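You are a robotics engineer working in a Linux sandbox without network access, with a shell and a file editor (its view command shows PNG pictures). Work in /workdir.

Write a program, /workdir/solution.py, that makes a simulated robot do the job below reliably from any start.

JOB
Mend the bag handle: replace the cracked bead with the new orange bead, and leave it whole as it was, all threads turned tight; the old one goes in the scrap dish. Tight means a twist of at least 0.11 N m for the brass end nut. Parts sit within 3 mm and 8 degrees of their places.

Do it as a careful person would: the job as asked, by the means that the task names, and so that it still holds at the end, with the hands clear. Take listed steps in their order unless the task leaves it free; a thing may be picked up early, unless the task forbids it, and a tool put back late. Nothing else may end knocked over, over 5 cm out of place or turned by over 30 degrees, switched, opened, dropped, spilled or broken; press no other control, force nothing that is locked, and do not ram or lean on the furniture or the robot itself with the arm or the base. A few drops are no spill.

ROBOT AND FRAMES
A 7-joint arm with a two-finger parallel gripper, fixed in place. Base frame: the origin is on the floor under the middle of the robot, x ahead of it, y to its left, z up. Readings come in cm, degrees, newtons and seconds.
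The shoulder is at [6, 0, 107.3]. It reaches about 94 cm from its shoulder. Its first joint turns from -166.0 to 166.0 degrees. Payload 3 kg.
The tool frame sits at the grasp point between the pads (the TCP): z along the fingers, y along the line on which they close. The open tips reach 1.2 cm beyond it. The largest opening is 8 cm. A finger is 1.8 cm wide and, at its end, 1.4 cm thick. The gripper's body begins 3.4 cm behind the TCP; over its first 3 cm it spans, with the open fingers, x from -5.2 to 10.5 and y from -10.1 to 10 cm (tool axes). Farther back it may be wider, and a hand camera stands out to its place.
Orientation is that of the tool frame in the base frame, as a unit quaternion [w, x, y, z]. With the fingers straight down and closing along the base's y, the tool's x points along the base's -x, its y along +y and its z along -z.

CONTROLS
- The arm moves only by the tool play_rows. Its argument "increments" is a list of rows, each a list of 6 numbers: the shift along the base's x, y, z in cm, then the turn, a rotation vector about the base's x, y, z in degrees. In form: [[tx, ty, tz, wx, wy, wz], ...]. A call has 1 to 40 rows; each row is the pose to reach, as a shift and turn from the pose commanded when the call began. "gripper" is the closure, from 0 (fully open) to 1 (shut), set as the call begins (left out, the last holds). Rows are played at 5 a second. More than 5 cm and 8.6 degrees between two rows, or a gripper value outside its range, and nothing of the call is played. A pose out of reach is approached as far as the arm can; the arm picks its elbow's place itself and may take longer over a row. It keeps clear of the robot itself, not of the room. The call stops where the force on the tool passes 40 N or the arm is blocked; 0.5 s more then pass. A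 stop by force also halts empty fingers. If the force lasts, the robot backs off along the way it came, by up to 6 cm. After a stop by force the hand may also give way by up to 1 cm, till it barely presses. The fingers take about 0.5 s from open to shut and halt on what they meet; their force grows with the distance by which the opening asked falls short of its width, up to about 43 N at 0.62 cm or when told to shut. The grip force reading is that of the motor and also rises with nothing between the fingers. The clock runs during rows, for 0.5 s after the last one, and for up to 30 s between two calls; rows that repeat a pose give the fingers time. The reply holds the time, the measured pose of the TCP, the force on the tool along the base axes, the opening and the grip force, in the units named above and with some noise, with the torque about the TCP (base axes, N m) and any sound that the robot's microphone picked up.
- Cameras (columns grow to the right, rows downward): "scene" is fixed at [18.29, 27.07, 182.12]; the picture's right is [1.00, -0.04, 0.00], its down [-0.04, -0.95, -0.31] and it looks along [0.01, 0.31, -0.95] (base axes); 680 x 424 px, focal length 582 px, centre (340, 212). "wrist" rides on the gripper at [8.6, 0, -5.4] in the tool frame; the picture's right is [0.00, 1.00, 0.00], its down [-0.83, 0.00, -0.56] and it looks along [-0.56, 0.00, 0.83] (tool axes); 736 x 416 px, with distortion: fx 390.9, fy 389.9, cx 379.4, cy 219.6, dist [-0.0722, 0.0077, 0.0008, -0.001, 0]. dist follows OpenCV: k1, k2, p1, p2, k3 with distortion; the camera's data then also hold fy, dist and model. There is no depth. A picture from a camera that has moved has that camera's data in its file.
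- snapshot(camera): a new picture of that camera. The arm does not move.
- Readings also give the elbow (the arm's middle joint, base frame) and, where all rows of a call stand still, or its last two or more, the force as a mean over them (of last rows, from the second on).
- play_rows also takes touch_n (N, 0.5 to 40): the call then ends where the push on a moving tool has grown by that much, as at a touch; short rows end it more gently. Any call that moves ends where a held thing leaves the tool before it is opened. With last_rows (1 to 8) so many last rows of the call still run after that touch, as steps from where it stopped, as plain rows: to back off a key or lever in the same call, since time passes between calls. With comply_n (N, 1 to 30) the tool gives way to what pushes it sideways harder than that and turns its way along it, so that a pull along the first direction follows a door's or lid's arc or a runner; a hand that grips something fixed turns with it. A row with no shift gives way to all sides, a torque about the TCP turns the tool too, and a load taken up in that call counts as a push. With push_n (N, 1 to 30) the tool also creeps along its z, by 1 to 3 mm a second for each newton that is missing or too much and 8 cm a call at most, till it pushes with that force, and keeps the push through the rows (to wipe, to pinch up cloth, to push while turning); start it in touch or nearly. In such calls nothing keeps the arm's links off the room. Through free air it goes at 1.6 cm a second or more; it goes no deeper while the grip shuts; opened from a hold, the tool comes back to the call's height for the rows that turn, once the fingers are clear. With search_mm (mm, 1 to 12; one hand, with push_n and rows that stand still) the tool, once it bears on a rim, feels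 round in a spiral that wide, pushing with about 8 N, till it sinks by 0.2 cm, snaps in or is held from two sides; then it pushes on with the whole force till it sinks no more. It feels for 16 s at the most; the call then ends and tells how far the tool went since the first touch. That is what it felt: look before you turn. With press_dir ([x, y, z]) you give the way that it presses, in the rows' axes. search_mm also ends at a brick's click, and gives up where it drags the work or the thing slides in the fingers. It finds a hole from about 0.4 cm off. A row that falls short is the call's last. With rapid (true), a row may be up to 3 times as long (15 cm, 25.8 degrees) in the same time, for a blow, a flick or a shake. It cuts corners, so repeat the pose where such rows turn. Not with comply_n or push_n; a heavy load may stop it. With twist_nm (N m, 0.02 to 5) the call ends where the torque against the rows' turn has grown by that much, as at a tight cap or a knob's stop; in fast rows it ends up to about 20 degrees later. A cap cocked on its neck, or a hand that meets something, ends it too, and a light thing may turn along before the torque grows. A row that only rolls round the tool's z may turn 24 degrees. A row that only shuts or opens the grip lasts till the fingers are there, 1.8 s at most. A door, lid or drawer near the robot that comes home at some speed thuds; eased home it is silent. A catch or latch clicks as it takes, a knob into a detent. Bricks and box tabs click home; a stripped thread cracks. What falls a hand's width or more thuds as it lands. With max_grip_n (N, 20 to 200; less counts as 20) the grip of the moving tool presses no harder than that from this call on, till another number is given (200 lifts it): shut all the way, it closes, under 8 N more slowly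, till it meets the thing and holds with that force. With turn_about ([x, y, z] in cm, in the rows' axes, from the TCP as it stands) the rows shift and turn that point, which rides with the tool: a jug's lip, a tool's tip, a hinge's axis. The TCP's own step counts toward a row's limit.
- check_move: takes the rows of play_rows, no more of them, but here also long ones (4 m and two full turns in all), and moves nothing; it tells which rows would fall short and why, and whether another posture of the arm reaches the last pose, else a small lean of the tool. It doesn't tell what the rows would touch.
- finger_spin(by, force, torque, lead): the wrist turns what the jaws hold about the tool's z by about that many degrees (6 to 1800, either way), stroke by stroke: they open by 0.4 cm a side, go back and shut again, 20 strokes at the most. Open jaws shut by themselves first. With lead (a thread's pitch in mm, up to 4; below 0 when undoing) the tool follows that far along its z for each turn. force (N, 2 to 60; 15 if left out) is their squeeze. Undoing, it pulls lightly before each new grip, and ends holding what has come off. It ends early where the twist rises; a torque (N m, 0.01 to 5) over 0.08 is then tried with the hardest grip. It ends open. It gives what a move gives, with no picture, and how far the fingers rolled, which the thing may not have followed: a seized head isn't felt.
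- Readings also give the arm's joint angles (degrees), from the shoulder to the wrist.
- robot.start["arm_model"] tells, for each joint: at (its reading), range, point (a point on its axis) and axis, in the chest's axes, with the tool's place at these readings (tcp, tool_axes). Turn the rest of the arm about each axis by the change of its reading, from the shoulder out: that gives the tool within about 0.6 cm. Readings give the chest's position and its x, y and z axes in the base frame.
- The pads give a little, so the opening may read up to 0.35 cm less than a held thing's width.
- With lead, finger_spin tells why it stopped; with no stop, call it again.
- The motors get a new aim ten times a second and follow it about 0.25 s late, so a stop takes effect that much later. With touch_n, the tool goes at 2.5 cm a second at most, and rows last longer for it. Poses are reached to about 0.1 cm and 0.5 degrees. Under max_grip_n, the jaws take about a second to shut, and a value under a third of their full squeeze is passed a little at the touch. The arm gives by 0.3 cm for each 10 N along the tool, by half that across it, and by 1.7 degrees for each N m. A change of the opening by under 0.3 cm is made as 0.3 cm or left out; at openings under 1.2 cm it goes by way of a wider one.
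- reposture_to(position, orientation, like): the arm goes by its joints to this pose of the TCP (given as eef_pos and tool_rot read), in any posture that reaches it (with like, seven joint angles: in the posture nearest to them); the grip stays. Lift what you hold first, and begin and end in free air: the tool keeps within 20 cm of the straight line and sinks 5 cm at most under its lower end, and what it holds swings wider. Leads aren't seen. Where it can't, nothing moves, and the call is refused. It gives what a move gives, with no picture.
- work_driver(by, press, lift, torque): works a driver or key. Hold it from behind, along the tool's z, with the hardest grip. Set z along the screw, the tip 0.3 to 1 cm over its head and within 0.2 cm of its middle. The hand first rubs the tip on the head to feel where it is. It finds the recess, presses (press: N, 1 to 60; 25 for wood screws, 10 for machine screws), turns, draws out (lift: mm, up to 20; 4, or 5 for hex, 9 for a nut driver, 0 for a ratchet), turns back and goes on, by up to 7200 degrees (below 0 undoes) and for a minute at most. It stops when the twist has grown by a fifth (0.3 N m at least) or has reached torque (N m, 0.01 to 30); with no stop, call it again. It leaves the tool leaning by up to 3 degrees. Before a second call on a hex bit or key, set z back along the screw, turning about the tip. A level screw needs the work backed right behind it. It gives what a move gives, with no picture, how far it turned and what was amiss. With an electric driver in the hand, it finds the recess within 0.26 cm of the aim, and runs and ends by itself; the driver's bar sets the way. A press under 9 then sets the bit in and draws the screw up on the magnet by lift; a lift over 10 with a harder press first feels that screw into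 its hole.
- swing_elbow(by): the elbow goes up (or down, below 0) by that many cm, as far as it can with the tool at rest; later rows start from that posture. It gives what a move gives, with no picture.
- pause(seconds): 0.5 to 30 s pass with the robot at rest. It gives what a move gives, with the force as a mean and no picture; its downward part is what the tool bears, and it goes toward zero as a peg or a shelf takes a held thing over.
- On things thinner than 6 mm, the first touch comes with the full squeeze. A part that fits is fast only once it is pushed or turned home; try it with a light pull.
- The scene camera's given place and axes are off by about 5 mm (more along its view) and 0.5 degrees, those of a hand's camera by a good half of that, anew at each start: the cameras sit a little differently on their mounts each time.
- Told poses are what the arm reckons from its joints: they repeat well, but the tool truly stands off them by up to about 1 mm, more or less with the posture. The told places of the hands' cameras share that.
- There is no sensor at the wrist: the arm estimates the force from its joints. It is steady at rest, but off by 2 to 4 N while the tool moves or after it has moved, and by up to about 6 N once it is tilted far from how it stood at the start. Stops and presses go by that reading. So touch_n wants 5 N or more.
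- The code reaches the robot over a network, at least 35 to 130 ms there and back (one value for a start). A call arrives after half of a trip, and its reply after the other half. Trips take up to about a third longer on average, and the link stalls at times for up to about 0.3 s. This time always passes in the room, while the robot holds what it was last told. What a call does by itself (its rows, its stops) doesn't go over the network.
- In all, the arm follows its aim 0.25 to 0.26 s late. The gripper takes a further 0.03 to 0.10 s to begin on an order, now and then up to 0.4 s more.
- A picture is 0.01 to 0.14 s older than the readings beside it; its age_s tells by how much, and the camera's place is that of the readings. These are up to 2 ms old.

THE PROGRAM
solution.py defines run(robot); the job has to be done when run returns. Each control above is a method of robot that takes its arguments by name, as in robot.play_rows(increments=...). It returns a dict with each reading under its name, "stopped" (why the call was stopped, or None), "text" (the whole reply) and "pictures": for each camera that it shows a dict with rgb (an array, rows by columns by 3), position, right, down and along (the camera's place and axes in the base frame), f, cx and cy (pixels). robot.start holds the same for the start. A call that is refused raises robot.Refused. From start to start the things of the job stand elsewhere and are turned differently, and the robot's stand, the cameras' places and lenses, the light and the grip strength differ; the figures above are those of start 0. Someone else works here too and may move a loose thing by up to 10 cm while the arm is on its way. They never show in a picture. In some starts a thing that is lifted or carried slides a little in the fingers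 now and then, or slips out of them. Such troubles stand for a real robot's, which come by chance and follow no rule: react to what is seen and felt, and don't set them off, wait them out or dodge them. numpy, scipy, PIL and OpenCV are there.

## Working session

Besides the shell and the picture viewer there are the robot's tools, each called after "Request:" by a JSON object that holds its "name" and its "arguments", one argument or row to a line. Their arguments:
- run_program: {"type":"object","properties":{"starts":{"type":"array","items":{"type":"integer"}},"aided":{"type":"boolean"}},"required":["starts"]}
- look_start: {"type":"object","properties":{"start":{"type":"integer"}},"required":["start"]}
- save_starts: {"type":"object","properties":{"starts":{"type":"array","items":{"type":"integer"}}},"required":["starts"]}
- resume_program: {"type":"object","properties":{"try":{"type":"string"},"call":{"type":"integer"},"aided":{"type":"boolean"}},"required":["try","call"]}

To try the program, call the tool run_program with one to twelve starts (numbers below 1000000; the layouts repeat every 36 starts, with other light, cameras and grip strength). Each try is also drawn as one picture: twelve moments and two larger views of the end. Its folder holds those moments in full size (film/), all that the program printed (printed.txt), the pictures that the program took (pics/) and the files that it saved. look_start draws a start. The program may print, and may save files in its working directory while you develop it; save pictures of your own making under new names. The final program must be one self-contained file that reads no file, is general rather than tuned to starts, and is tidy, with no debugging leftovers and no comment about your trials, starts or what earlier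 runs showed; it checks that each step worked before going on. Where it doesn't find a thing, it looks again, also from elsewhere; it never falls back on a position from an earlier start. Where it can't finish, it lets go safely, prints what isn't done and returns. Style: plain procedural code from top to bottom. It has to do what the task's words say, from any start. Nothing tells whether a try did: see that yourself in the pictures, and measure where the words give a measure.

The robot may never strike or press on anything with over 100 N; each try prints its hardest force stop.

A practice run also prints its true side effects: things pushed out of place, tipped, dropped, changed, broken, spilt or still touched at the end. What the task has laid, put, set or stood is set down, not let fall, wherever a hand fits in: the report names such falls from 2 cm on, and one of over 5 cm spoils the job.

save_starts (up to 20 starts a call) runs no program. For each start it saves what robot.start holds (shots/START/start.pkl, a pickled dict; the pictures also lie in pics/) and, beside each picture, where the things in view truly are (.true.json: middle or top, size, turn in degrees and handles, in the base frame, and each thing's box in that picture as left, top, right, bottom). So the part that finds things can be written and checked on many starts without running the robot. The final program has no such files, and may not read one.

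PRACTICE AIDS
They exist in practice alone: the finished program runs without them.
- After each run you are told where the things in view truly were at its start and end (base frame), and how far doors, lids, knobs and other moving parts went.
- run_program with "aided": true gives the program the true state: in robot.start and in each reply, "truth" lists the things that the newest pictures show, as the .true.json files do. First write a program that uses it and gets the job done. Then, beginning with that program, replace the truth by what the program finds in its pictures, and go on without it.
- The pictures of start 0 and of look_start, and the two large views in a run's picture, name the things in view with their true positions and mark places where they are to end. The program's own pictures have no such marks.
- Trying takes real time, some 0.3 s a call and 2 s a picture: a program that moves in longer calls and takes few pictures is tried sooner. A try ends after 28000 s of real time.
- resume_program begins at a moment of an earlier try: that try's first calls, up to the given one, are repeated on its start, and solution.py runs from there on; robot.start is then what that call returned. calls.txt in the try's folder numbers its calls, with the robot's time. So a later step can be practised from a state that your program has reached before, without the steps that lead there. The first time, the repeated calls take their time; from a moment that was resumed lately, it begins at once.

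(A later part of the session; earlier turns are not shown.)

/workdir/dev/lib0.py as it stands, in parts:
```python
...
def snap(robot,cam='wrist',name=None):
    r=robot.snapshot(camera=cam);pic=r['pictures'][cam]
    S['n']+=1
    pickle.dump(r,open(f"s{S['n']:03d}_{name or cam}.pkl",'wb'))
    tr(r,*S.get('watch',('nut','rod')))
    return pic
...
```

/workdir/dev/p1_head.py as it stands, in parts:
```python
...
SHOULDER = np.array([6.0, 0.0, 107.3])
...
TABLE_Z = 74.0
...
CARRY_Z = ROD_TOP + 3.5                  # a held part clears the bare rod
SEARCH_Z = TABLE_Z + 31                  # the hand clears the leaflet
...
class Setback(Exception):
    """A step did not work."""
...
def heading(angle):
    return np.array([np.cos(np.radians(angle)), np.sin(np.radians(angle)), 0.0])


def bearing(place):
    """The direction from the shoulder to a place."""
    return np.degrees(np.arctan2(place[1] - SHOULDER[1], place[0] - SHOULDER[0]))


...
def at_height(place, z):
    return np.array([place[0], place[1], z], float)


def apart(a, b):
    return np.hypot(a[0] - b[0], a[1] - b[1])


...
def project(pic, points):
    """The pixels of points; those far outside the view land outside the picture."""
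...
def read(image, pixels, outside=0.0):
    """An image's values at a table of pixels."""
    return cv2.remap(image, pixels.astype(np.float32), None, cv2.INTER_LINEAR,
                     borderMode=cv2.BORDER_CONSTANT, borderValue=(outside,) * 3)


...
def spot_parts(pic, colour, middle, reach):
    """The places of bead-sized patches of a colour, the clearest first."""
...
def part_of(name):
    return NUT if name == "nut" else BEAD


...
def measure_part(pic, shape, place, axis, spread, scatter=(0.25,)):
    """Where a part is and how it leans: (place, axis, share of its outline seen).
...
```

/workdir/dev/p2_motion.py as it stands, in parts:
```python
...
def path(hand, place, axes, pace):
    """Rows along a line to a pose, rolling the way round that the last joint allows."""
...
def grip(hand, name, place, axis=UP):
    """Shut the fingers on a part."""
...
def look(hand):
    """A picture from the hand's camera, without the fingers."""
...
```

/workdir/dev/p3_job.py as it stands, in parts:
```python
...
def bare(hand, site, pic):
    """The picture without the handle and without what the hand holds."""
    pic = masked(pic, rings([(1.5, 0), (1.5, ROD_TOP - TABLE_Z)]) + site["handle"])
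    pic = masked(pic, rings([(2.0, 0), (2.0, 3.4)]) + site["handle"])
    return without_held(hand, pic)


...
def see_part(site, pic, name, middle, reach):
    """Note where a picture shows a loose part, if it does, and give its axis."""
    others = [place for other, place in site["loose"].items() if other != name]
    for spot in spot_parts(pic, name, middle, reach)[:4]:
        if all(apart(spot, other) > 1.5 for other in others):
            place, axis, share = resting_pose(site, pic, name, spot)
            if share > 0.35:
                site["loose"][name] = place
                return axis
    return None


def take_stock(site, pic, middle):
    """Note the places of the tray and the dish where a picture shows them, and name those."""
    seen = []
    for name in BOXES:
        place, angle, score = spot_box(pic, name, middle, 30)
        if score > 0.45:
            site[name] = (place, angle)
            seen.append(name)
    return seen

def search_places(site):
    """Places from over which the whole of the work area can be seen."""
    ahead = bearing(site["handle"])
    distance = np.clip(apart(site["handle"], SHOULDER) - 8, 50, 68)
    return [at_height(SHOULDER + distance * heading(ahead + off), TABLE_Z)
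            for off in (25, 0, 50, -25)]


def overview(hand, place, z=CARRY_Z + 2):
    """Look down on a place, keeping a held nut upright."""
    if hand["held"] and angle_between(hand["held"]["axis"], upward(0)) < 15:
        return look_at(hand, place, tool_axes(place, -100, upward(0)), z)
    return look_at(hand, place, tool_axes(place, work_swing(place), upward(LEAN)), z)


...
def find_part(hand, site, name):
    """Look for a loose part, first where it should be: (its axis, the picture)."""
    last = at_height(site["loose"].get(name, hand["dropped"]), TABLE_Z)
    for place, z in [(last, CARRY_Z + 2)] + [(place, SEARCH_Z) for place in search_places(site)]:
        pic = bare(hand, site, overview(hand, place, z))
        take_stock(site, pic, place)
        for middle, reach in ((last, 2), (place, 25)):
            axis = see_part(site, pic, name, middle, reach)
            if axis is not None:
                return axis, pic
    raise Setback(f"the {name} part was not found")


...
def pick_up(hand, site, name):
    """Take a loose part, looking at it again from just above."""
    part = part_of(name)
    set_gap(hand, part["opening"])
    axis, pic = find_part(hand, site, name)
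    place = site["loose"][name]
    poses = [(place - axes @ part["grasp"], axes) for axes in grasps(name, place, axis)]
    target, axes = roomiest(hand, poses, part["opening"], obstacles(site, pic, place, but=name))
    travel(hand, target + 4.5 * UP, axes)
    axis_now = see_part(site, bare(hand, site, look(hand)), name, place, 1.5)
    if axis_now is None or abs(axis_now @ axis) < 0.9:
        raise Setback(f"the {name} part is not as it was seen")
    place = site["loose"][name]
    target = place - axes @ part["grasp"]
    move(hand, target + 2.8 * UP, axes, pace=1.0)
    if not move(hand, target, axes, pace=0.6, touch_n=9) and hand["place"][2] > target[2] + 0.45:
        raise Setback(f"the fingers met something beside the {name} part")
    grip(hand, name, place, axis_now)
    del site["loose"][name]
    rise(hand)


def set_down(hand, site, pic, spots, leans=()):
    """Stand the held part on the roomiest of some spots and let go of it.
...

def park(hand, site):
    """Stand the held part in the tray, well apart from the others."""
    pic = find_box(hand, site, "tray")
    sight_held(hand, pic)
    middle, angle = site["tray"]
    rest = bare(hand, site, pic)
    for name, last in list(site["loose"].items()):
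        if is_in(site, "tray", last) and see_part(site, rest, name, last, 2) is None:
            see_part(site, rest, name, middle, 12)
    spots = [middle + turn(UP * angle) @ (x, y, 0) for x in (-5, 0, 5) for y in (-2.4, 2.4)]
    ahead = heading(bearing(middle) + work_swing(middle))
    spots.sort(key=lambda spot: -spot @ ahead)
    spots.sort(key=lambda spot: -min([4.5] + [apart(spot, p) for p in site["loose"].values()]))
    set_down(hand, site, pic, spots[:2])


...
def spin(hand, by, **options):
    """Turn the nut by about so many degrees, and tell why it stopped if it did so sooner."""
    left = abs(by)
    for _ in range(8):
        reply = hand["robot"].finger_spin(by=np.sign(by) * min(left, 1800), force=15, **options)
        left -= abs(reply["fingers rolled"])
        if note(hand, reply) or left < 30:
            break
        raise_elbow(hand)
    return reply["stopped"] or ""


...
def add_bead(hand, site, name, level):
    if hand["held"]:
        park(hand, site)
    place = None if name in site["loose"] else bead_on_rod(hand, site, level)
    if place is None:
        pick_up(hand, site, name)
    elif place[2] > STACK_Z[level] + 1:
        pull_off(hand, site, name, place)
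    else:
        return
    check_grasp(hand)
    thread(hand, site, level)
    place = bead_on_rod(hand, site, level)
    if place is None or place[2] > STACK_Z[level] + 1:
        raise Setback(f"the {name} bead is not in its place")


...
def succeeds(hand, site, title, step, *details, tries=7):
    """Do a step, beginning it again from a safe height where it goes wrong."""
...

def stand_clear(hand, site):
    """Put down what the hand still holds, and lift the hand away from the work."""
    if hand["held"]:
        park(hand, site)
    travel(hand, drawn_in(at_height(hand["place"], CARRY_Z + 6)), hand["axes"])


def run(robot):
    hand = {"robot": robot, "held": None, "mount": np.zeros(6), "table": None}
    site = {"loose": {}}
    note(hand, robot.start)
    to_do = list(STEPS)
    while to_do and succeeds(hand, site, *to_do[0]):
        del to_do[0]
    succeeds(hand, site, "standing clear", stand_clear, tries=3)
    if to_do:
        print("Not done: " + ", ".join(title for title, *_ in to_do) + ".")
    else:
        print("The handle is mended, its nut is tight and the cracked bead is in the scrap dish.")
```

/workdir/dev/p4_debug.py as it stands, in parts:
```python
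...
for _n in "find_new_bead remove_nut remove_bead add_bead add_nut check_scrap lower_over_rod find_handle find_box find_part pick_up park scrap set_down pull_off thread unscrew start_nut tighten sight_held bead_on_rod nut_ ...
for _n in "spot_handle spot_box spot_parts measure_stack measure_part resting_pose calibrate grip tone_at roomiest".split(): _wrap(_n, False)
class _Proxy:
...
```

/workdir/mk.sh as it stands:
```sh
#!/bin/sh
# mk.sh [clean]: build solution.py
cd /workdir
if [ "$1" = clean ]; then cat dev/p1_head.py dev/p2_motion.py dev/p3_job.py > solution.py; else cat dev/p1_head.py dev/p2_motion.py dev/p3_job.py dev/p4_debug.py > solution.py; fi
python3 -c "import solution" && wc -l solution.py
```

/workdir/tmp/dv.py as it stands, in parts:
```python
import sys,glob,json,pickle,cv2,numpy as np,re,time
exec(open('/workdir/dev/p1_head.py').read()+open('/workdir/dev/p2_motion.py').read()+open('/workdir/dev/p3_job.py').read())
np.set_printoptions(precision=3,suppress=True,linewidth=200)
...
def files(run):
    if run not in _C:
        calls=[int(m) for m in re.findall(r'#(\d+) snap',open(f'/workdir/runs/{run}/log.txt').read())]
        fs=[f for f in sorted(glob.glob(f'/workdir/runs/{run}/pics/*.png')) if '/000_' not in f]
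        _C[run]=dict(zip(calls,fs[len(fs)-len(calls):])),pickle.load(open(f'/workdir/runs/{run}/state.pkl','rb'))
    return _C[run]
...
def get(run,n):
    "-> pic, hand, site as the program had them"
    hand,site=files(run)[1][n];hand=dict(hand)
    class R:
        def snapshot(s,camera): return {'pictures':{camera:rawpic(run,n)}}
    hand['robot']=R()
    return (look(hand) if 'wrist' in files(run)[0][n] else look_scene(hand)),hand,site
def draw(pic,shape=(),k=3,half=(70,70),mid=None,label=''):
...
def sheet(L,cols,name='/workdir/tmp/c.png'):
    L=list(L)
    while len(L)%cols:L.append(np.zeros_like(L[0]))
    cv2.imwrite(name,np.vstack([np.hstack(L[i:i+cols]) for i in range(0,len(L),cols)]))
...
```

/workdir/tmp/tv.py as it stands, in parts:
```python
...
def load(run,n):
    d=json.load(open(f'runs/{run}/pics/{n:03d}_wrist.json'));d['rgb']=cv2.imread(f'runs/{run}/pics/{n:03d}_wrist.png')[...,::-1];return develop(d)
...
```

```bash
cd /workdir && for r in runs/022* runs/023* runs/025*29; do echo -n "$r: "; grep "snap" $r/log.txt | grep -o "brass.\{0,50\}" | tail -1 | cut -c1-60; done; grep -n "finger" runs/025_start29/log.txt | cut -c1-420; ls runs/025_start29/film
```

```text
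runs/022_start0: brass e', [40.5, 65.0, 89.8], 0), ('scrap d', [7.5, 72.
runs/022_start1: brass e', [35.5, 60.0, 89.8], 0), ('cracked', [14.8, 64
runs/022_start2: brass e', [35.5, 60.0, 89.8], 0), ('cracked', [26.6, 49
runs/022_start29: brass e', [22.3, 64.9, 76.1], 0), ('cracked', [34.2, 72
runs/022_start4: brass e', [60.5, 17.3, 89.8], 0), ('scrap d', [42.5, 46
runs/022_start9: brass e', [44.4, 63.2, 92.7], 0), ('scrap d', [12.5, 72
runs/023_start10: brass e', [35.5, 65.0, 89.8], 0), ('scrap d', [2.5, 72.
runs/023_start11: brass e', [35.5, 65.0, 89.8], 0), ('cracked', [24.1, 61
runs/023_start12: brass e', [40.5, 65.0, 89.8], 0), ('cracked', [31.7, 73
runs/023_start3: brass e', [40.5, 60.0, 89.8], 0), ('scrap d', [7.5, 67.
runs/023_start5: brass e', [45.5, 55.0, 89.8], 0), ('cracked', [45.5, 55
runs/023_start6: brass e', [35.5, 65.0, 89.8], 0), ('scrap d', [2.5, 72.
runs/023_start7: brass e', [35.5, 65.0, 89.8], 0), ('scrap d', [2.5, 72.
runs/023_start8: brass e', [45.5, 65.0, 89.8], 0), ('scrap d', [12.5, 72
runs/025_start29: brass[45.5,70.0,89.8]/0/163.0 crack[34.1,72.9,75.6]/0/2
63:    #30 finger  {'by': np.int64(-1800), 'force': 15, 'lead': -0.8} t113 [45.5  69.94 89.92] F [-0.2 -0.1  1. ] gap 3.11 q [  50   69   27   37  -26   78 -194]  fingers rolled: -920.0 | strokes: 6
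65:    #32 finger  {'by': np.int64(-1800), 'force': 15, 'lead': -0.8} t184 [45.51 70.01 90.13] F [ 0.  -0.1  1.6] gap 3.11 q [  54   71   22   32  -21   80 -187]  fingers rolled: -890.0 | strokes: 6
67:    #34 finger  {'by': np.float64(-1070.0), 'force': 15, 'lead': -0.8} t232 [45.51 69.99 90.7 ] F [1.  1.3 1. ] gap 2.02 q [  50   76   43   27  -42   85 -209] STOP it has come off its thread and is still held fingers rolled: -408.0 | strokes: 5
410:    #197 finger  {'by': np.int64(1800), 'force': 15, 'lead': 0.8, 'torque': 0.18} t586 [45.54 70.07 90.11] F [-0.2 -0.6  1.6] gap 3.22 q [58 70  6 31 -6 79  1]  fingers rolled: 1079.0 | strokes: 8
412:    #199 finger  {'by': np.float64(1441.0), 'force': 15, 'lead': 0.8, 'torque': 0.18} t649 [45.52 69.99 90.04] F [ 0.  -0.8  1. ] gap 3.28 q [  55   70   16   33  -15   79 -119]  fingers rolled: 726.0 | strokes: 8
414:    #201 finger  {'by': np.float64(715.0), 'force': 15, 'lead': 0.8, 'torque': 0.18} t689 [45.56 69.97 89.97] F [-1.3  0.   1.6] gap 2.97 q [ 56  69  14  35 -13  78 -81] STOP the twist at the wrist rose to the torque asked for fingers rolled: 390.0 | strokes: 6
417:    #204 finger  {'by': np.int64(120), 'force': 15, 'torque': 0.18} t702 [45.56 69.96 89.83] F [1.1 0.2 2.3] gap 3.11 q [ 56  68  13  35 -13  77 -77] STOP the twist at the wrist rose to the torque asked for fingers rolled: 2.0 | strokes: 2
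00_0s.png
01_14s.png
02_28s.png
03_47s.png
04_232s.png
05_258s.png
06_304s.png
07_339s.png
08_401s.png
09_469s.png
10_586s.png
11_720s.png
```

```bash
cd /workdir && python3 - <<'E'
import json,glob,numpy as np
rows=[]
for s in range(36):
    T={}
    for f in glob.glob(f'/workdir/shots/{s}/pics/*.true.json')+glob.glob(f'/workdir/shots/{s+36}/pics/*.true.json')+glob.glob(f'/workdir/shots/{s+72}/pics/*.true.json'):
        for t in json.load(open(f))['things']:
            T[t['name']+str(round(t.get('centre',[0,0,0])[2]) if 'bead' in t['name'] and 'centre' in t else '')]=t
    p=lambda n:np.array(T[n].get('centre',T[n].get('top'))[:2]) if n in T else np.array([np.nan]*2)
    H=p('brass end nut');rad=lambda q:np.hypot(q[0]-6,q[1]);be=lambda q:np.degrees(np.arctan2(q[1],q[0]-6))
    names=[n for n in T if 'bead' not in n.split()[-1] and 'nut' not in n]
    D=p('scrap dish');O=p('orange bead76')
    print(s,'H r%.0f b%.0f'%(rad(H),be(H)),'D r%.0f b%.0f dH%.0f'%(rad(D),be(D),np.linalg.norm(D-H)),'O r%.0f b%.0f'%(rad(O),be(O)),[k[:3]+k[-2:] for k in sorted((k for k in T if 'centre' in T[k] and 'bead' in k),key=lambda k:k[-2:])][1:],[n for n in names if n!='scrap dish'])
E
```

```text
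0 H r74 b62 D r73 b89 dH34 O r59 b88 ['ora76', 'cre78', 'gre80', 'cra83', 'gre85', 'cre87'] ['handle rod', 'bead tray74']
1 H r67 b64 D r66 b82 dH21 O r54 b93 ['ora76', 'cre78', 'gre80', 'cra83', 'gre85', 'cre87'] ['handle rod', 'bead tray74']
2 H r67 b64 D r54 b67 dH13 O r54 b93 ['ora76', 'cre78', 'gre80', 'cra83', 'gre85', 'cre87'] ['handle rod', 'bead tray74']
3 H r69 b60 D r68 b89 dH34 O r54 b88 ['ora76', 'cre78', 'gre80', 'cra83', 'gre85', 'cre87'] ['handle rod', 'bead tray74']
4 H r57 b18 D r59 b52 dH34 O r45 b53 ['ora76', 'cre78', 'gre80', 'cra83', 'gre85', 'cre87'] ['handle rod', 'bead tray74', 'bag handle leaflet']
5 H r68 b54 D r63 b64 dH12 O r49 b82 ['ora76', 'cre78', 'gre80', 'cra83', 'gre85', 'cre87'] ['handle rod', 'bead tray74']
6 H r71 b66 D r73 b93 dH34 O r59 b93 ['ora76', 'cre78', 'gre80', 'cra83', 'gre85', 'cre87'] ['handle rod', 'bead tray74']
7 H r71 b66 D r73 b93 dH34 O r59 b93 ['ora76', 'cre78', 'gre80', 'cra83', 'gre85', 'cre87'] ['handle rod', 'bead tray74']
8 H r76 b59 D r73 b85 dH34 O r59 b83 ['ora76', 'cre78', 'gre80', 'cra83', 'gre85', 'cre87'] ['handle rod', 'bead tray74']
9 H r76 b59 D r73 b85 dH34 O r59 b83 ['ora76', 'cre78', 'gre80', 'cra83', 'gre85', 'cre87'] ['handle rod', 'bead tray74']
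10 H r71 b66 D r73 b93 dH34 O r59 b93 ['cre78', 'gre80', 'cra83', 'gre85', 'cre87'] ['handle rod']
11 H r71 b66 D r64 b73 dH12 O r59 b93 ['ora76', 'cre78', 'gre80', 'cra83', 'gre85', 'cre87'] ['handle rod', 'bead tray74']
12 H r74 b62 D r78 b70 dH12 O r59 b88 ['ora76', 'cre78', 'gre80', 'cra83', 'gre85', 'cre87'] ['handle rod', 'bead tray74']
13 H r72 b57 D r68 b84 dH34 O r54 b83 ['ora76', 'cre78', 'gre80', 'cra83', 'gre85', 'cre87'] ['handle rod', 'bead tray74']
14 H r71 b66 D r73 b93 dH34 O r59 b93 ['ora76', 'cre78', 'gre80', 'cra83', 'gre85', 'cre87'] ['handle rod', 'bead tray74']
15 H r72 b57 D r57 b58 dH15 O r54 b83 ['ora76', 'cre78', 'gre80', 'cra83', 'gre85', 'cre87'] ['handle rod', 'bead tray74']
16 H r74 b62 D r73 b89 dH34 O r59 b88 ['ora76', 'cre78', 'gre80', 'cra83', 'gre85', 'cre87'] ['handle rod', 'bead tray74']
17 H r74 b62 D r73 b89 dH34 O r59 b88 ['ora76', 'cre78', 'gre80', 'cra83', 'gre85', 'cre87'] ['handle rod', 'bead tray74']
18 H r67 b64 D r68 b93 dH34 O r54 b93 ['ora76', 'cre78', 'gre80', 'cra83', 'gre85', 'cre87'] ['handle rod', 'bead tray74']
19 H r79 b56 D r82 b63 dH11 O r60 b78 ['cre78', 'gre80', 'cra83', 'gre85', 'cre87'] ['handle rod']
20 H r65 b58 D r63 b89 dH34 O r49 b88 ['ora76', 'cre78', 'gre80', 'cra83', 'gre85', 'cre87'] ['handle rod', 'bead tray74']
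21 H r71 b66 D r74 b78 dH16 O r59 b93 ['ora76', 'cre78', 'gre80', 'cra83', 'gre85', 'cre87'] ['handle rod', 'bead tray74']
22 H r78 b64 D r68 b70 dH13 O r64 b88 ['cre78', 'gre80', 'cra83', 'gre85', 'cre87'] ['handle rod']
23 H r76 b59 D r66 b63 dH12 O r59 b83 ['ora76', 'cre78', 'gre80', 'cra83', 'gre85', 'cre87'] ['handle rod', 'bead tray74']
24 H r71 b51 D r64 b80 dH34 O r50 b76 ['ora76', 'cre78', 'gre80', 'cra83', 'gre85', 'cre87'] ['handle rod', 'bead tray74']
25 H r76 b59 D r73 b85 dH34 O r59 b83 ['ora76', 'cre78', 'gre80', 'cra83', 'gre85', 'cre87'] ['handle rod', 'bead tray74']
26 H r71 b66 D r71 b76 dH12 O r59 b93 ['ora76', 'cre78', 'gre80', 'cra83', 'gre85', 'cre87'] ['handle rod', 'bead tray74']
27 H r75 b53 D r75 b63 dH12 O r55 b77 ['ora76', 'cre78', 'gre80', 'cra83', 'gre85', 'cre87'] ['handle rod', 'bead tray74']
28 H r62 b20 D r64 b30 dH12 O r50 b52 ['ora76', 'cre78', 'gre80', 'cra83', 'gre85', 'cre87'] ['handle rod', 'bead tray74']
29 H r80 b61 D r79 b69 dH11 O r64 b84 ['ora76', 'cre78', 'gre80', 'cra83', 'gre85', 'cre87'] ['handle rod', 'bead tray74']
30 H r75 b53 D r68 b80 dH34 O r55 b77 ['ora76', 'cre78', 'gre80', 'cra83', 'gre85', 'cre87'] ['handle rod', 'bead tray74']
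31 H r75 b53 D r68 b80 dH34 O r55 b77 ['ora76', 'cre78', 'gre80', 'cra83', 'gre85', 'cre87'] ['handle rod', 'bead tray74', 'bag handle leaflet']
32 H r69 b60 D r68 b89 dH34 O r54 b88 ['ora76', 'cre78', 'gre80', 'cra83', 'gre85', 'cre87'] ['handle rod', 'bead tray74']
33 H r72 b57 D r68 b84 dH34 O r54 b83 ['ora76', 'cre78', 'gre80', 'cra83', 'gre85', 'cre87'] ['handle rod', 'bead tray74']
34 H r72 b57 D r62 b62 dH11 O r54 b83 ['ora76', 'cre78', 'gre80', 'cra83', 'gre85', 'cre87'] ['handle rod', 'bead tray74']
35 H r66 b22 D r69 b51 dH34 O r55 b52 ['ora76', 'cre78', 'gre80', 'cra83', 'gre85', 'cre87'] ['handle rod', 'bead tray74']
```

```bash
cd /workdir && cp dev/p3_job.py dev/p3_v3.py && python3 - <<'E'
import re
p='/workdir/dev/p3_job.py'; s=open(p).read()
def rep(a,b):
    global s
    assert s.count(a)==1,(s.count(a),a)
    s=s.replace(a,b)
rep('''            if share > 0.35:
                site["loose"][name] = place
                return axis
    return None
''','''            if share > 0.35:
                site["loose"][name] = place
                return axis
    return None


def see_again(pic, name, place, axis):
    """Measure a loose part from close by: (place, axis)."""
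    shape, tilt = ("shape", 0.1) if axis[2] > 0.7 else ("lying", 8)
    place, axis, share = measure_part(pic, part_of(name)[shape], place, axis, (1, 0.02, tilt),
                                      (0.3, 0.6))
    if share < 0.35 or not spot_parts(pic, name, place, 1.8):
        raise Setback(f"the {name} part is no longer where it was")
    return place, axis
''')
rep('''    distance = np.clip(apart(site["handle"], SHOULDER) - 8, 50, 68)
''','''    distance = np.clip(apart(site["handle"], SHOULDER) - 5, 60, 68)
''')
rep('''    """Look for a loose part, first where it should be: (its axis, the picture)."""
    last = at_height(site["loose"].get(name, hand["dropped"]), TABLE_Z)
    for place, z in [(last, CARRY_Z + 2)] + [(place, SEARCH_Z) for place in search_places(site)]:
        pic = bare(hand, site, overview(hand, place, z))
        take_stock(site, pic, place)
        for middle, reach in ((last, 2), (place, 25)):
            axis = see_part(site, pic, name, middle, reach)
            if axis is not None:
                return axis, pic
    raise Setback(f"the {name} part was not found")
''','''    """Look for a loose part till it is seen from right above: (its axis, the picture)."""
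    for search in [None] + search_places(site):
        if search is not None:
            pic = bare(hand, site, overview(hand, search, SEARCH_Z))
            if see_part(site, pic, name, search, 30) is None:
                continue
        for _ in range(2):
            place = at_height(site["loose"].get(name, hand["dropped"]), TABLE_Z)
            pic = bare(hand, site, overview(hand, place))
            take_stock(site, pic, place)
            axis = see_part(site, pic, name, place, 2)
            if axis is None:
                axis = see_part(site, pic, name, place, 20)
            if axis is None:
                break
            if apart(site["loose"][name], place) < 4:
                return axis, pic
    raise Setback(f"the {name} part was not found")
''')
rep('''    axis_now = see_part(site, bare(hand, site, look(hand)), name, place, 1.5)
    if axis_now is None or abs(axis_now @ axis) < 0.9:
        raise Setback(f"the {name} part is not as it was seen")
    place = site["loose"][name]
    target''','''    place, axis = see_again(bare(hand, site, look(hand)), name, place, axis)
    target''')
rep("grip(hand, name, place, axis_now)","grip(hand, name, place, axis)")
rep('''    """Stand the held part in the tray, well apart from the others."""
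''','''    """Stand what the hand holds in the tray, well apart from the other parts."""
    if not hand["held"]:
        return
''')
rep('''    if hand["held"]:
        park(hand, site)
    place = None if name in''','''    park(hand, site)
    place = None if name in''')
rep('''    if hand["held"]:
        park(hand, site)
    place = None if "nut" in''','''    park(hand, site)
    place = None if "nut" in''')
rep('''        reply = hand["robot"].finger_spin(by=np.sign(by) * min(left, 1800), force=15, **options)
''','''        reply = hand["robot"].finger_spin(by=float(np.copysign(min(left, 1800), by)), force=15,
                                          **options)
''')
rep('''def stand_clear(hand, site):
    """Put down what the hand still holds, and lift the hand away from the work."""
    if hand["held"]:
        park(hand, site)
    travel''','''def let_go(hand, site):
    """Stand what the hand still holds on the table, on the robot's side of the handle."""
    if hand["held"]:
        handle = site["handle"]
        spots = [handle - 9 * heading(bearing(handle) + off) for off in (0, 40, -40)]
        set_down(hand, site, overview(hand, spots[0]), spots, (33, 22))


def stand_clear(hand, site):
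    travel''')
rep('''    succeeds(hand, site, "standing clear", stand_clear, tries=3)
''','''    for step in (park, let_go, stand_clear):
        succeeds(hand, site, "clearing up", step, tries=2)
''')
open(p,'w').write(s)
p='/workdir/dev/p4_debug.py'; s=open(p).read()
rep("resting_pose calibrate","resting_pose see_again calibrate")
open(p,'w').write(s)
E
./mk.sh
```

```text
1266 solution.py
```

Request:
{"name": "run_program", "arguments": {
  "starts": [5,14,19,22,28,33,35,18],
  "aided": true
}}

```text
start 5: the program ran to its end; ended at 681 s after 198 calls; force stops 0; side effects: none; picture: runs/027_start5/film.png
truly, at the start (base frame, cm): cream bead middle [45.5, 55.0, 78.3], turned 0.0 degrees; green bead middle [45.5, 55.0, 80.5], turned 0.0 degrees; orange bead middle [13.0, 48.5, 75.6], turned 0.0 degrees; green bead middle [45.5, 55.0, 84.9], turned 0.0 degrees; cream bead middle [45.5, 55.0, 87.1], turned 0.0 degrees; handle rod middle [45.5, 55.0, 81.7], turned 0.0 degrees; brass end nut middle [45.5, 55.0, 89.8], turned 0.0 degrees; cracked bead middle [45.5, 55.0, 82.7], turned 0.0 degrees; scrap dish top [33.9, 56.0, 74.5], turned -81.0 degrees; bead tray middle [17.5, 47.5, 74.5], turned 0.0 degrees; scrap dish middle [33.9, 56.0, 75.3], turned -81.0 degrees
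truly, at the end (base frame, cm): cream bead middle [45.5, 55.0, 78.3], turned 0.0 degrees; green bead middle [45.5, 55.0, 80.5], turned 0.0 degrees; orange bead middle [45.5, 55.0, 82.7], turned -12.0 degrees; green bead middle [45.5, 55.0, 84.9], turned 24.0 degrees; cream bead middle [45.5, 55.0, 87.1], turned -1.0 degrees; handle rod middle [45.5, 55.0, 81.7], turned 0.0 degrees; brass end nut middle [45.5, 55.0, 89.8], turned 139.0 degrees; cracked bead middle [33.7, 55.9, 75.6], turned 9.0 degrees; scrap dish top [33.9, 56.0, 74.5], turned -81.0 degrees; scrap dish middle [33.9, 56.0, 75.3], turned -81.0 degrees; bead tray middle [17.5, 47.5, 74.5], turned 0.0 degrees; bag handle leaflet middle [15.3, 89.7, 87.3], turned 10.0 degrees; repair slip middle [54.5, 78.0, 74.0], turned 7.0 degrees
The handle is mended, its nut is tight and the cracked bead is in the scrap dish.

start 14: the program ran to its end; ended at 714 s after 210 calls; force stops 0; side effects: none; picture: runs/027_start14/film.png
truly, at the start (base frame, cm): cream bead middle [35.5, 65.0, 78.3], turned 0.0 degrees; green bead middle [35.5, 65.0, 80.5], turned 0.0 degrees; orange bead middle [3.0, 58.5, 75.6], turned 0.0 degrees; green bead middle [35.5, 65.0, 84.9], turned 0.0 degrees; cream bead middle [35.5, 65.0, 87.1], turned 0.0 degrees; handle rod middle [35.5, 65.0, 81.7], turned 0.0 degrees; brass end nut middle [35.5, 65.0, 89.8], turned 0.0 degrees; cracked bead middle [35.5, 65.0, 82.7], turned 0.0 degrees; scrap dish top [2.5, 72.5, 74.5], turned 0.0 degrees
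truly, at the end (base frame, cm): cream bead middle [35.5, 65.0, 78.3], turned 0.0 degrees; green bead middle [35.5, 65.0, 80.5], turned 0.0 degrees; orange bead middle [35.4, 65.0, 82.7], turned -28.0 degrees; green bead middle [35.5, 65.0, 84.9], turned -25.0 degrees; cream bead middle [35.5, 65.0, 87.1], turned -6.0 degrees; handle rod middle [35.5, 65.0, 81.7], turned 0.0 degrees; brass end nut middle [35.5, 65.0, 89.8], turned -24.0 degrees; cracked bead middle [2.2, 72.4, 75.6], turned 21.0 degrees; scrap dish top [2.4, 72.5, 74.5], turned 0.0 degrees; scrap dish middle [2.4, 72.5, 75.3], turned 0.0 degrees; bag handle leaflet middle [-1.0, 89.8, 87.3], turned -3.0 degrees; bead tray middle [7.5, 57.5, 74.5], turned 0.0 degrees
#128 Setback in threading the green bead: the green part is no longer where it was.
The handle is mended, its nut is tight and the cracked bead is in the scrap dish.

start 19: the program ran to its end; ended at 701 s after 235 calls; force stops 0; side effects: none; picture: runs/027_start19/film.png
truly, at the start (base frame, cm): cream bead middle [50.5, 65.0, 78.3], turned 0.0 degrees; green bead middle [50.5, 65.0, 80.5], turned 0.0 degrees; orange bead middle [18.0, 58.5, 75.6], turned 0.0 degrees; green bead middle [50.5, 65.0, 84.9], turned 0.0 degrees; cream bead middle [50.5, 65.0, 87.1], turned 0.0 degrees; handle rod middle [50.5, 65.0, 81.7], turned 0.0 degrees; brass end nut middle [50.5, 65.0, 89.8], turned 0.0 degrees; cracked bead middle [50.5, 65.0, 82.7], turned 0.0 degrees; scrap dish top [43.1, 73.3, 74.5], turned 174.0 degrees
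truly, at the end (base frame, cm): cream bead middle [50.5, 65.0, 78.3], turned 0.0 degrees; green bead middle [50.5, 65.0, 80.5], turned 0.0 degrees; orange bead middle [50.5, 65.0, 82.7], turned -9.0 degrees; green bead middle [50.5, 65.0, 84.9], turned 9.0 degrees; cream bead middle [50.5, 65.0, 87.1], turned -6.0 degrees; handle rod middle [50.5, 65.0, 81.7], turned 0.0 degrees; brass end nut middle [50.5, 65.0, 89.8], turned 107.0 degrees; cracked bead middle [43.9, 73.1, 75.7], turned -97.0 degrees; scrap dish top [43.1, 73.3, 74.5], turned 174.0 degrees; scrap dish middle [43.1, 73.3, 75.3], turned 174.0 degrees; bead tray middle [22.5, 57.5, 74.5], turned 0.0 degrees; bag handle leaflet middle [12.9, 92.9, 87.3], turned -1.0 degrees; repair slip middle [59.5, 88.0, 74.0], turned 7.0 degrees; clutch bag middle [56.4, 100.6, 81.6], turned -12.0 degrees
The handle is mended, its nut is tight and the cracked bead is in the scrap dish.

start 22: the program ran to its end; ended at 689 s after 220 calls; force stops 0; side effects: none; picture: runs/027_start22/film.png
truly, at the start (base frame, cm): cream bead middle [40.5, 70.0, 78.3], turned 0.0 degrees; green bead middle [40.5, 70.0, 80.5], turned 0.0 degrees; orange bead middle [8.0, 63.5, 75.6], turned 0.0 degrees; green bead middle [40.5, 70.0, 84.9], turned 0.0 degrees; cream bead middle [40.5, 70.0, 87.1], turned 0.0 degrees; brass end nut middle [40.5, 70.0, 89.8], turned 0.0 degrees; cracked bead middle [40.5, 70.0, 82.7], turned 0.0 degrees; scrap dish top [29.4, 63.8, 74.5], turned 99.0 degrees
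truly, at the end (base frame, cm): cream bead middle [40.5, 70.0, 78.3], turned 1.0 degrees; green bead middle [40.5, 70.0, 80.5], turned 0.0 degrees; orange bead middle [40.5, 70.0, 82.7], turned 0.0 degrees; green bead middle [40.5, 70.0, 84.9], turned 0.0 degrees; cream bead middle [40.5, 70.0, 87.1], turned 1.0 degrees; handle rod middle [40.5, 70.0, 81.7], turned 0.0 degrees; brass end nut middle [40.5, 70.0, 89.8], turned 110.0 degrees; cracked bead middle [29.3, 63.9, 75.6], turned -18.0 degrees; scrap dish top [29.4, 63.8, 74.5], turned 99.0 degrees; scrap dish middle [29.4, 63.8, 75.3], turned 99.0 degrees; bead tray middle [12.5, 62.5, 74.5], turned 0.0 degrees; bag handle leaflet middle [6.7, 97.0, 87.3], turned -17.0 degrees
The handle is mended, its nut is tight and the cracked bead is in the scrap dish.

start 28: the program ran to its end; ended at 660 s after 203 calls; force stops 0; side effects: none; picture: runs/027_start28/film.png
truly, at the start (base frame, cm): cream bead middle [64.0, 20.9, 78.3], turned -45.0 degrees; green bead middle [64.0, 20.9, 80.5], turned -45.0 degrees; orange bead middle [36.4, 39.2, 75.6], turned -45.0 degrees; green bead middle [64.0, 20.9, 84.9], turned -45.0 degrees; cream bead middle [64.0, 20.9, 87.1], turned -45.0 degrees; handle rod middle [64.0, 20.9, 81.7], turned -45.0 degrees; brass end nut middle [64.0, 20.9, 89.8], turned -45.0 degrees; cracked bead middle [64.0, 20.9, 82.7], turned -45.0 degrees; scrap dish top [61.7, 32.3, 74.5], turned 46.0 degrees; bead tray middle [38.9, 35.4, 74.5], turned -45.0 degrees; scrap dish middle [61.7, 32.3, 75.3], turned 46.0 degrees
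truly, at the end (base frame, cm): cream bead middle [64.0, 20.9, 78.3], turned -45.0 degrees; green bead middle [64.0, 20.9, 80.5], turned -45.0 degrees; orange bead middle [64.0, 20.8, 82.7], turned -77.0 degrees; green bead middle [64.0, 20.9, 84.9], turned 78.0 degrees; cream bead middle [64.0, 20.9, 87.1], turned -53.0 degrees; handle rod middle [64.0, 20.9, 81.7], turned -45.0 degrees; brass end nut middle [64.0, 20.9, 89.8], turned 102.0 degrees; cracked bead middle [61.7, 32.5, 75.6], turned -65.0 degrees; scrap dish top [61.7, 32.3, 74.5], turned 46.0 degrees; scrap dish middle [61.7, 32.3, 75.3], turned 46.0 degrees; bead tray middle [38.9, 35.4, 74.5], turned -45.0 degrees; bag handle leaflet middle [53.5, 71.9, 87.3], turned -24.0 degrees; repair slip middle [86.6, 30.8, 74.0], turned -38.0 degrees; clutch bag middle [93.4, 41.9, 81.6], turned -57.0 degrees
The handle is mended, its nut is tight and the cracked bead is in the scrap dish.

start 33: the program ran to its end; ended at 720 s after 215 calls; force stops 0; side effects: none; picture: runs/027_start33/film.png
truly, at the start (base frame, cm): cream bead middle [45.5, 60.0, 78.3], turned 0.0 degrees; green bead middle [45.5, 60.0, 80.5], turned 0.0 degrees; orange bead middle [13.0, 53.5, 75.6], turned 0.0 degrees; green bead middle [45.5, 60.0, 84.9], turned 0.0 degrees; cream bead middle [45.5, 60.0, 87.1], turned 0.0 degrees; handle rod middle [45.5, 60.0, 81.7], turned 0.0 degrees; brass end nut middle [45.5, 60.0, 89.8], turned 0.0 degrees; cracked bead middle [45.5, 60.0, 82.7], turned 0.0 degrees; scrap dish top [12.5, 67.5, 74.5], turned 0.0 degrees
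truly, at the end (base frame, cm): cream bead middle [45.5, 60.0, 78.3], turned 0.0 degrees; green bead middle [45.5, 60.0, 80.5], turned 0.0 degrees; orange bead middle [45.5, 60.0, 82.7], turned -25.0 degrees; green bead middle [45.5, 60.0, 84.9], turned 15.0 degrees; cream bead middle [45.5, 60.0, 87.1], turned 0.0 degrees; handle rod middle [45.5, 60.0, 81.7], turned 0.0 degrees; brass end nut middle [45.5, 60.0, 89.8], turned -42.0 degrees; cracked bead middle [12.0, 66.8, 75.6], turned 21.0 degrees; scrap dish top [12.5, 67.5, 74.5], turned 0.0 degrees; scrap dish middle [12.5, 67.5, 75.3], turned 0.0 degrees; bag handle leaflet middle [13.0, 85.4, 87.3], turned 6.0 degrees; bead tray middle [17.5, 52.5, 74.5], turned 0.0 degrees
#178 Setback in screwing the nut tight: the part slipped out of the fingers.
The handle is mended, its nut is tight and the cracked bead is in the scrap dish.

start 35: the program ran to its end; ended at 659 s after 199 calls; force stops 0; side effects: none; picture: runs/027_start35/film.png
truly, at the start (base frame, cm): cream bead middle [67.5, 24.4, 78.3], turned -45.0 degrees; green bead middle [67.5, 24.4, 80.5], turned -45.0 degrees; orange bead middle [40.0, 42.8, 75.6], turned -45.0 degrees; green bead middle [67.5, 24.4, 84.9], turned -45.0 degrees; cream bead middle [67.5, 24.4, 87.1], turned -45.0 degrees; handle rod middle [67.5, 24.4, 81.7], turned -45.0 degrees; brass end nut middle [67.5, 24.4, 89.8], turned -45.0 degrees; cracked bead middle [67.5, 24.4, 82.7], turned -45.0 degrees; scrap dish top [49.5, 53.0, 74.5], turned -45.0 degrees; bead tray middle [42.4, 38.9, 74.5], turned -45.0 degrees
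truly, at the end (base frame, cm): cream bead middle [67.5, 24.4, 78.3], turned -45.0 degrees; green bead middle [67.5, 24.4, 80.5], turned -45.0 degrees; orange bead middle [67.5, 24.4, 82.7], turned -75.0 degrees; green bead middle [67.5, 24.4, 84.9], turned 55.0 degrees; cream bead middle [67.5, 24.4, 87.1], turned -50.0 degrees; handle rod middle [67.5, 24.4, 81.7], turned -45.0 degrees; brass end nut middle [67.5, 24.4, 89.8], turned 42.0 degrees; cracked bead middle [49.3, 52.9, 75.6], turned 27.0 degrees; scrap dish top [49.5, 53.1, 74.5], turned -45.0 degrees; scrap dish middle [49.5, 53.1, 75.3], turned -45.0 degrees; bead tray middle [42.4, 38.9, 74.5], turned -45.0 degrees; bag handle leaflet middle [65.3, 66.5, 87.3], turned -44.0 degrees
The handle is mended, its nut is tight and the cracked bead is in the scrap dish.

start 18: the program ran to its end; ended at 681 s after 200 calls; force stops 0; side effects: none; picture: runs/027_start18/film.png
truly, at the start (base frame, cm): cream bead middle [35.5, 60.0, 78.3], turned 0.0 degrees; green bead middle [35.5, 60.0, 80.5], turned 0.0 degrees; orange bead middle [3.0, 53.5, 75.6], turned 0.0 degrees; green bead middle [35.5, 60.0, 84.9], turned 0.0 degrees; cream bead middle [35.5, 60.0, 87.1], turned 0.0 degrees; handle rod middle [35.5, 60.0, 81.7], turned 0.0 degrees; brass end nut middle [35.5, 60.0, 89.8], turned 0.0 degrees; cracked bead middle [35.5, 60.0, 82.7], turned 0.0 degrees; scrap dish top [2.5, 67.5, 74.5], turned 0.0 degrees; bead tray middle [7.5, 52.5, 74.5], turned 0.0 degrees
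truly, at the end (base frame, cm): cream bead middle [35.5, 60.0, 78.3], turned 0.0 degrees; green bead middle [35.5, 60.0, 80.5], turned -1.0 degrees; orange bead middle [35.5, 60.0, 82.7], turned -1.0 degrees; green bead middle [35.5, 60.0, 84.9], turned 14.0 degrees; cream bead middle [35.5, 60.0, 87.1], turned -2.0 degrees; handle rod middle [35.5, 60.0, 81.7], turned 0.0 degrees; brass end nut middle [35.5, 60.0, 89.8], turned -149.0 degrees; cracked bead middle [2.4, 67.6, 75.6], turned 74.0 degrees; scrap dish top [2.5, 67.5, 74.5], turned 0.0 degrees; scrap dish middle [2.5, 67.5, 75.3], turned 0.0 degrees; bead tray middle [7.5, 52.5, 74.5], turned 0.0 degrees; bag handle leaflet middle [2.0, 96.6, 87.3], turned 6.0 degrees
The handle is mended, its nut is tight and the cracked bead is in the scrap dish.
```

```bash
cd /workdir && for r in runs/027* runs/025*29; do echo "$r: $(grep -A1 '> start_nut' $r/log.txt | head -0)"; python3 - $r <<'E'
import sys,re
L=open(sys.argv[1]+'/log.txt').read().split('\n')
out=[]
for l in L:
    if 'snap' in l:
        m=re.search(r'brass\[([^\]]*)\]/(\d+)/([-\d.]+)',l)
        if m:
            z=float(m.group(1).split(',')[2]); t='%s(z%.0f)'%(m.group(3)[:-2],z)
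            if not out or out[-1]!=t: out.append(t)
    m=re.search(r'fingers rolled: ([-\d.]+)',l)
    if m: out.append('R'+m.group(1)[:-2])
print('   ',' '.join(out))
E
done
```

```text
runs/027_start14: 
    0(z90) R-930 R-890 R-600 117(z94) 92(z76) 14(z93) R1020 R1070 R85 R2 -24(z90)
runs/027_start18: 
    0(z90) R-940 R-900 R-360 -79(z94) -104(z76) -125(z93) R1030 R1080 R61 R2 -149(z90)
runs/027_start19: 
    0(z90) R-920 R-900 R-360 -93(z94) 153(z76) 138(z93) R1190 R985 R1 107(z90)
runs/027_start22: 
    0(z90) R-920 R-900 R-350 -83(z95) 163(z76) 141(z93) R1190 R985 R1 110(z90)
runs/027_start28: 
    -45(z90) R-940 R-900 R-360 -120(z94) 154(z76) 132(z93) R1180 R999 R2 102(z90)
runs/027_start33: 
    0(z90) R-930 R-890 R-530 90(z94) -24(z76) -11(z93) R1190 R994 R1 -42(z90)
runs/027_start35: 
    -45(z90) R-940 R-900 R-360 -120(z95) 94(z76) 74(z93) R1210 R995 R2 42(z90)
runs/027_start5: 
    0(z90) R-930 R-900 R-360 -91(z94) 154(z76) 166(z93) R1200 R969 R2 139(z90)
runs/025_start29: 
    0(z90) R-920 R-890 R-408 -66(z95) 180(z76) -166(z93) R1079 R726 R390 R2 163(z90)
```

View /workdir/runs/027_start19/film.png

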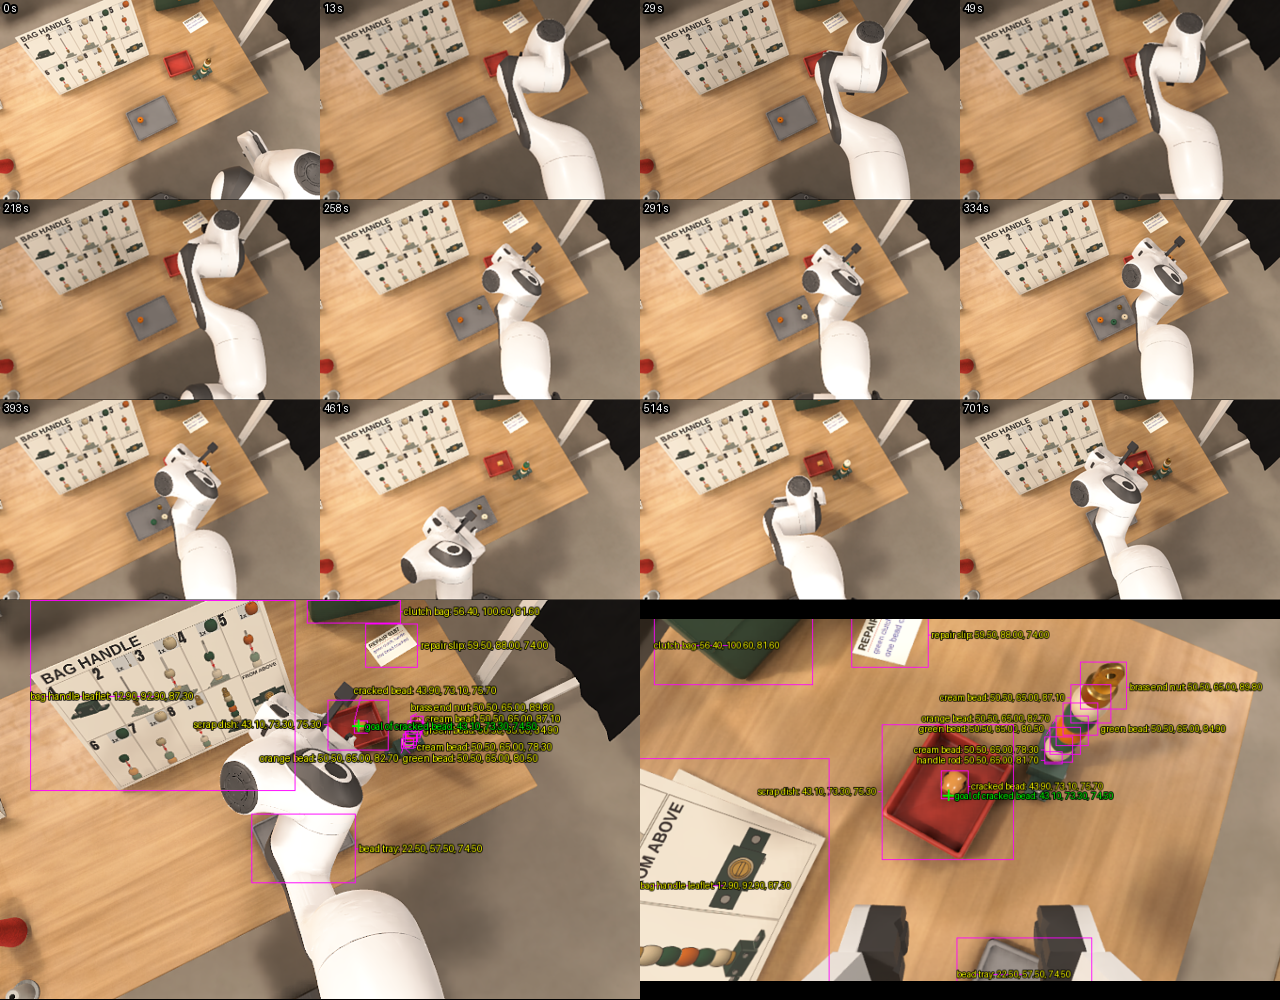

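```bash
cd /workdir; cat > tmp/eye0.py <<'E'
import sys; sys.path.insert(0,'/workdir/tmp')
from dv import *
L=[]
for run in ['027_start19','027_start28','027_start14']:
    log=open(f'/workdir/runs/{run}/log.txt').read()
    F=files(run)[0]; ns=[n for n in sorted(F) if 'wrist' in F[n]]
    sel=ns[:7]+[n for n in ns if re.search(r'#%d snap.*brass\[[^\]]*,9[2-3]\.\d\]'%n,log)][-1:]
    for n in sel:
        pic,hand,site=get(run,n)
        m=re.search(r'#%d snap.*brass(\[[^\]]*\])'%n,log)
        c=np.array(eval(m.group(1))) if m else np.r_[site['handle'][:2],89.8]
        d=np.linalg.norm(c-pic['place']); k=d/391*50
        L.append(cv2.resize(draw(pic,(),k,(100/k,100/k),project(pic,c),f'{n} d{d:.0f}'),(200,200)))
sheet(L,8)
E
python3 tmp/eye0.py
```

```text
(no output)
```

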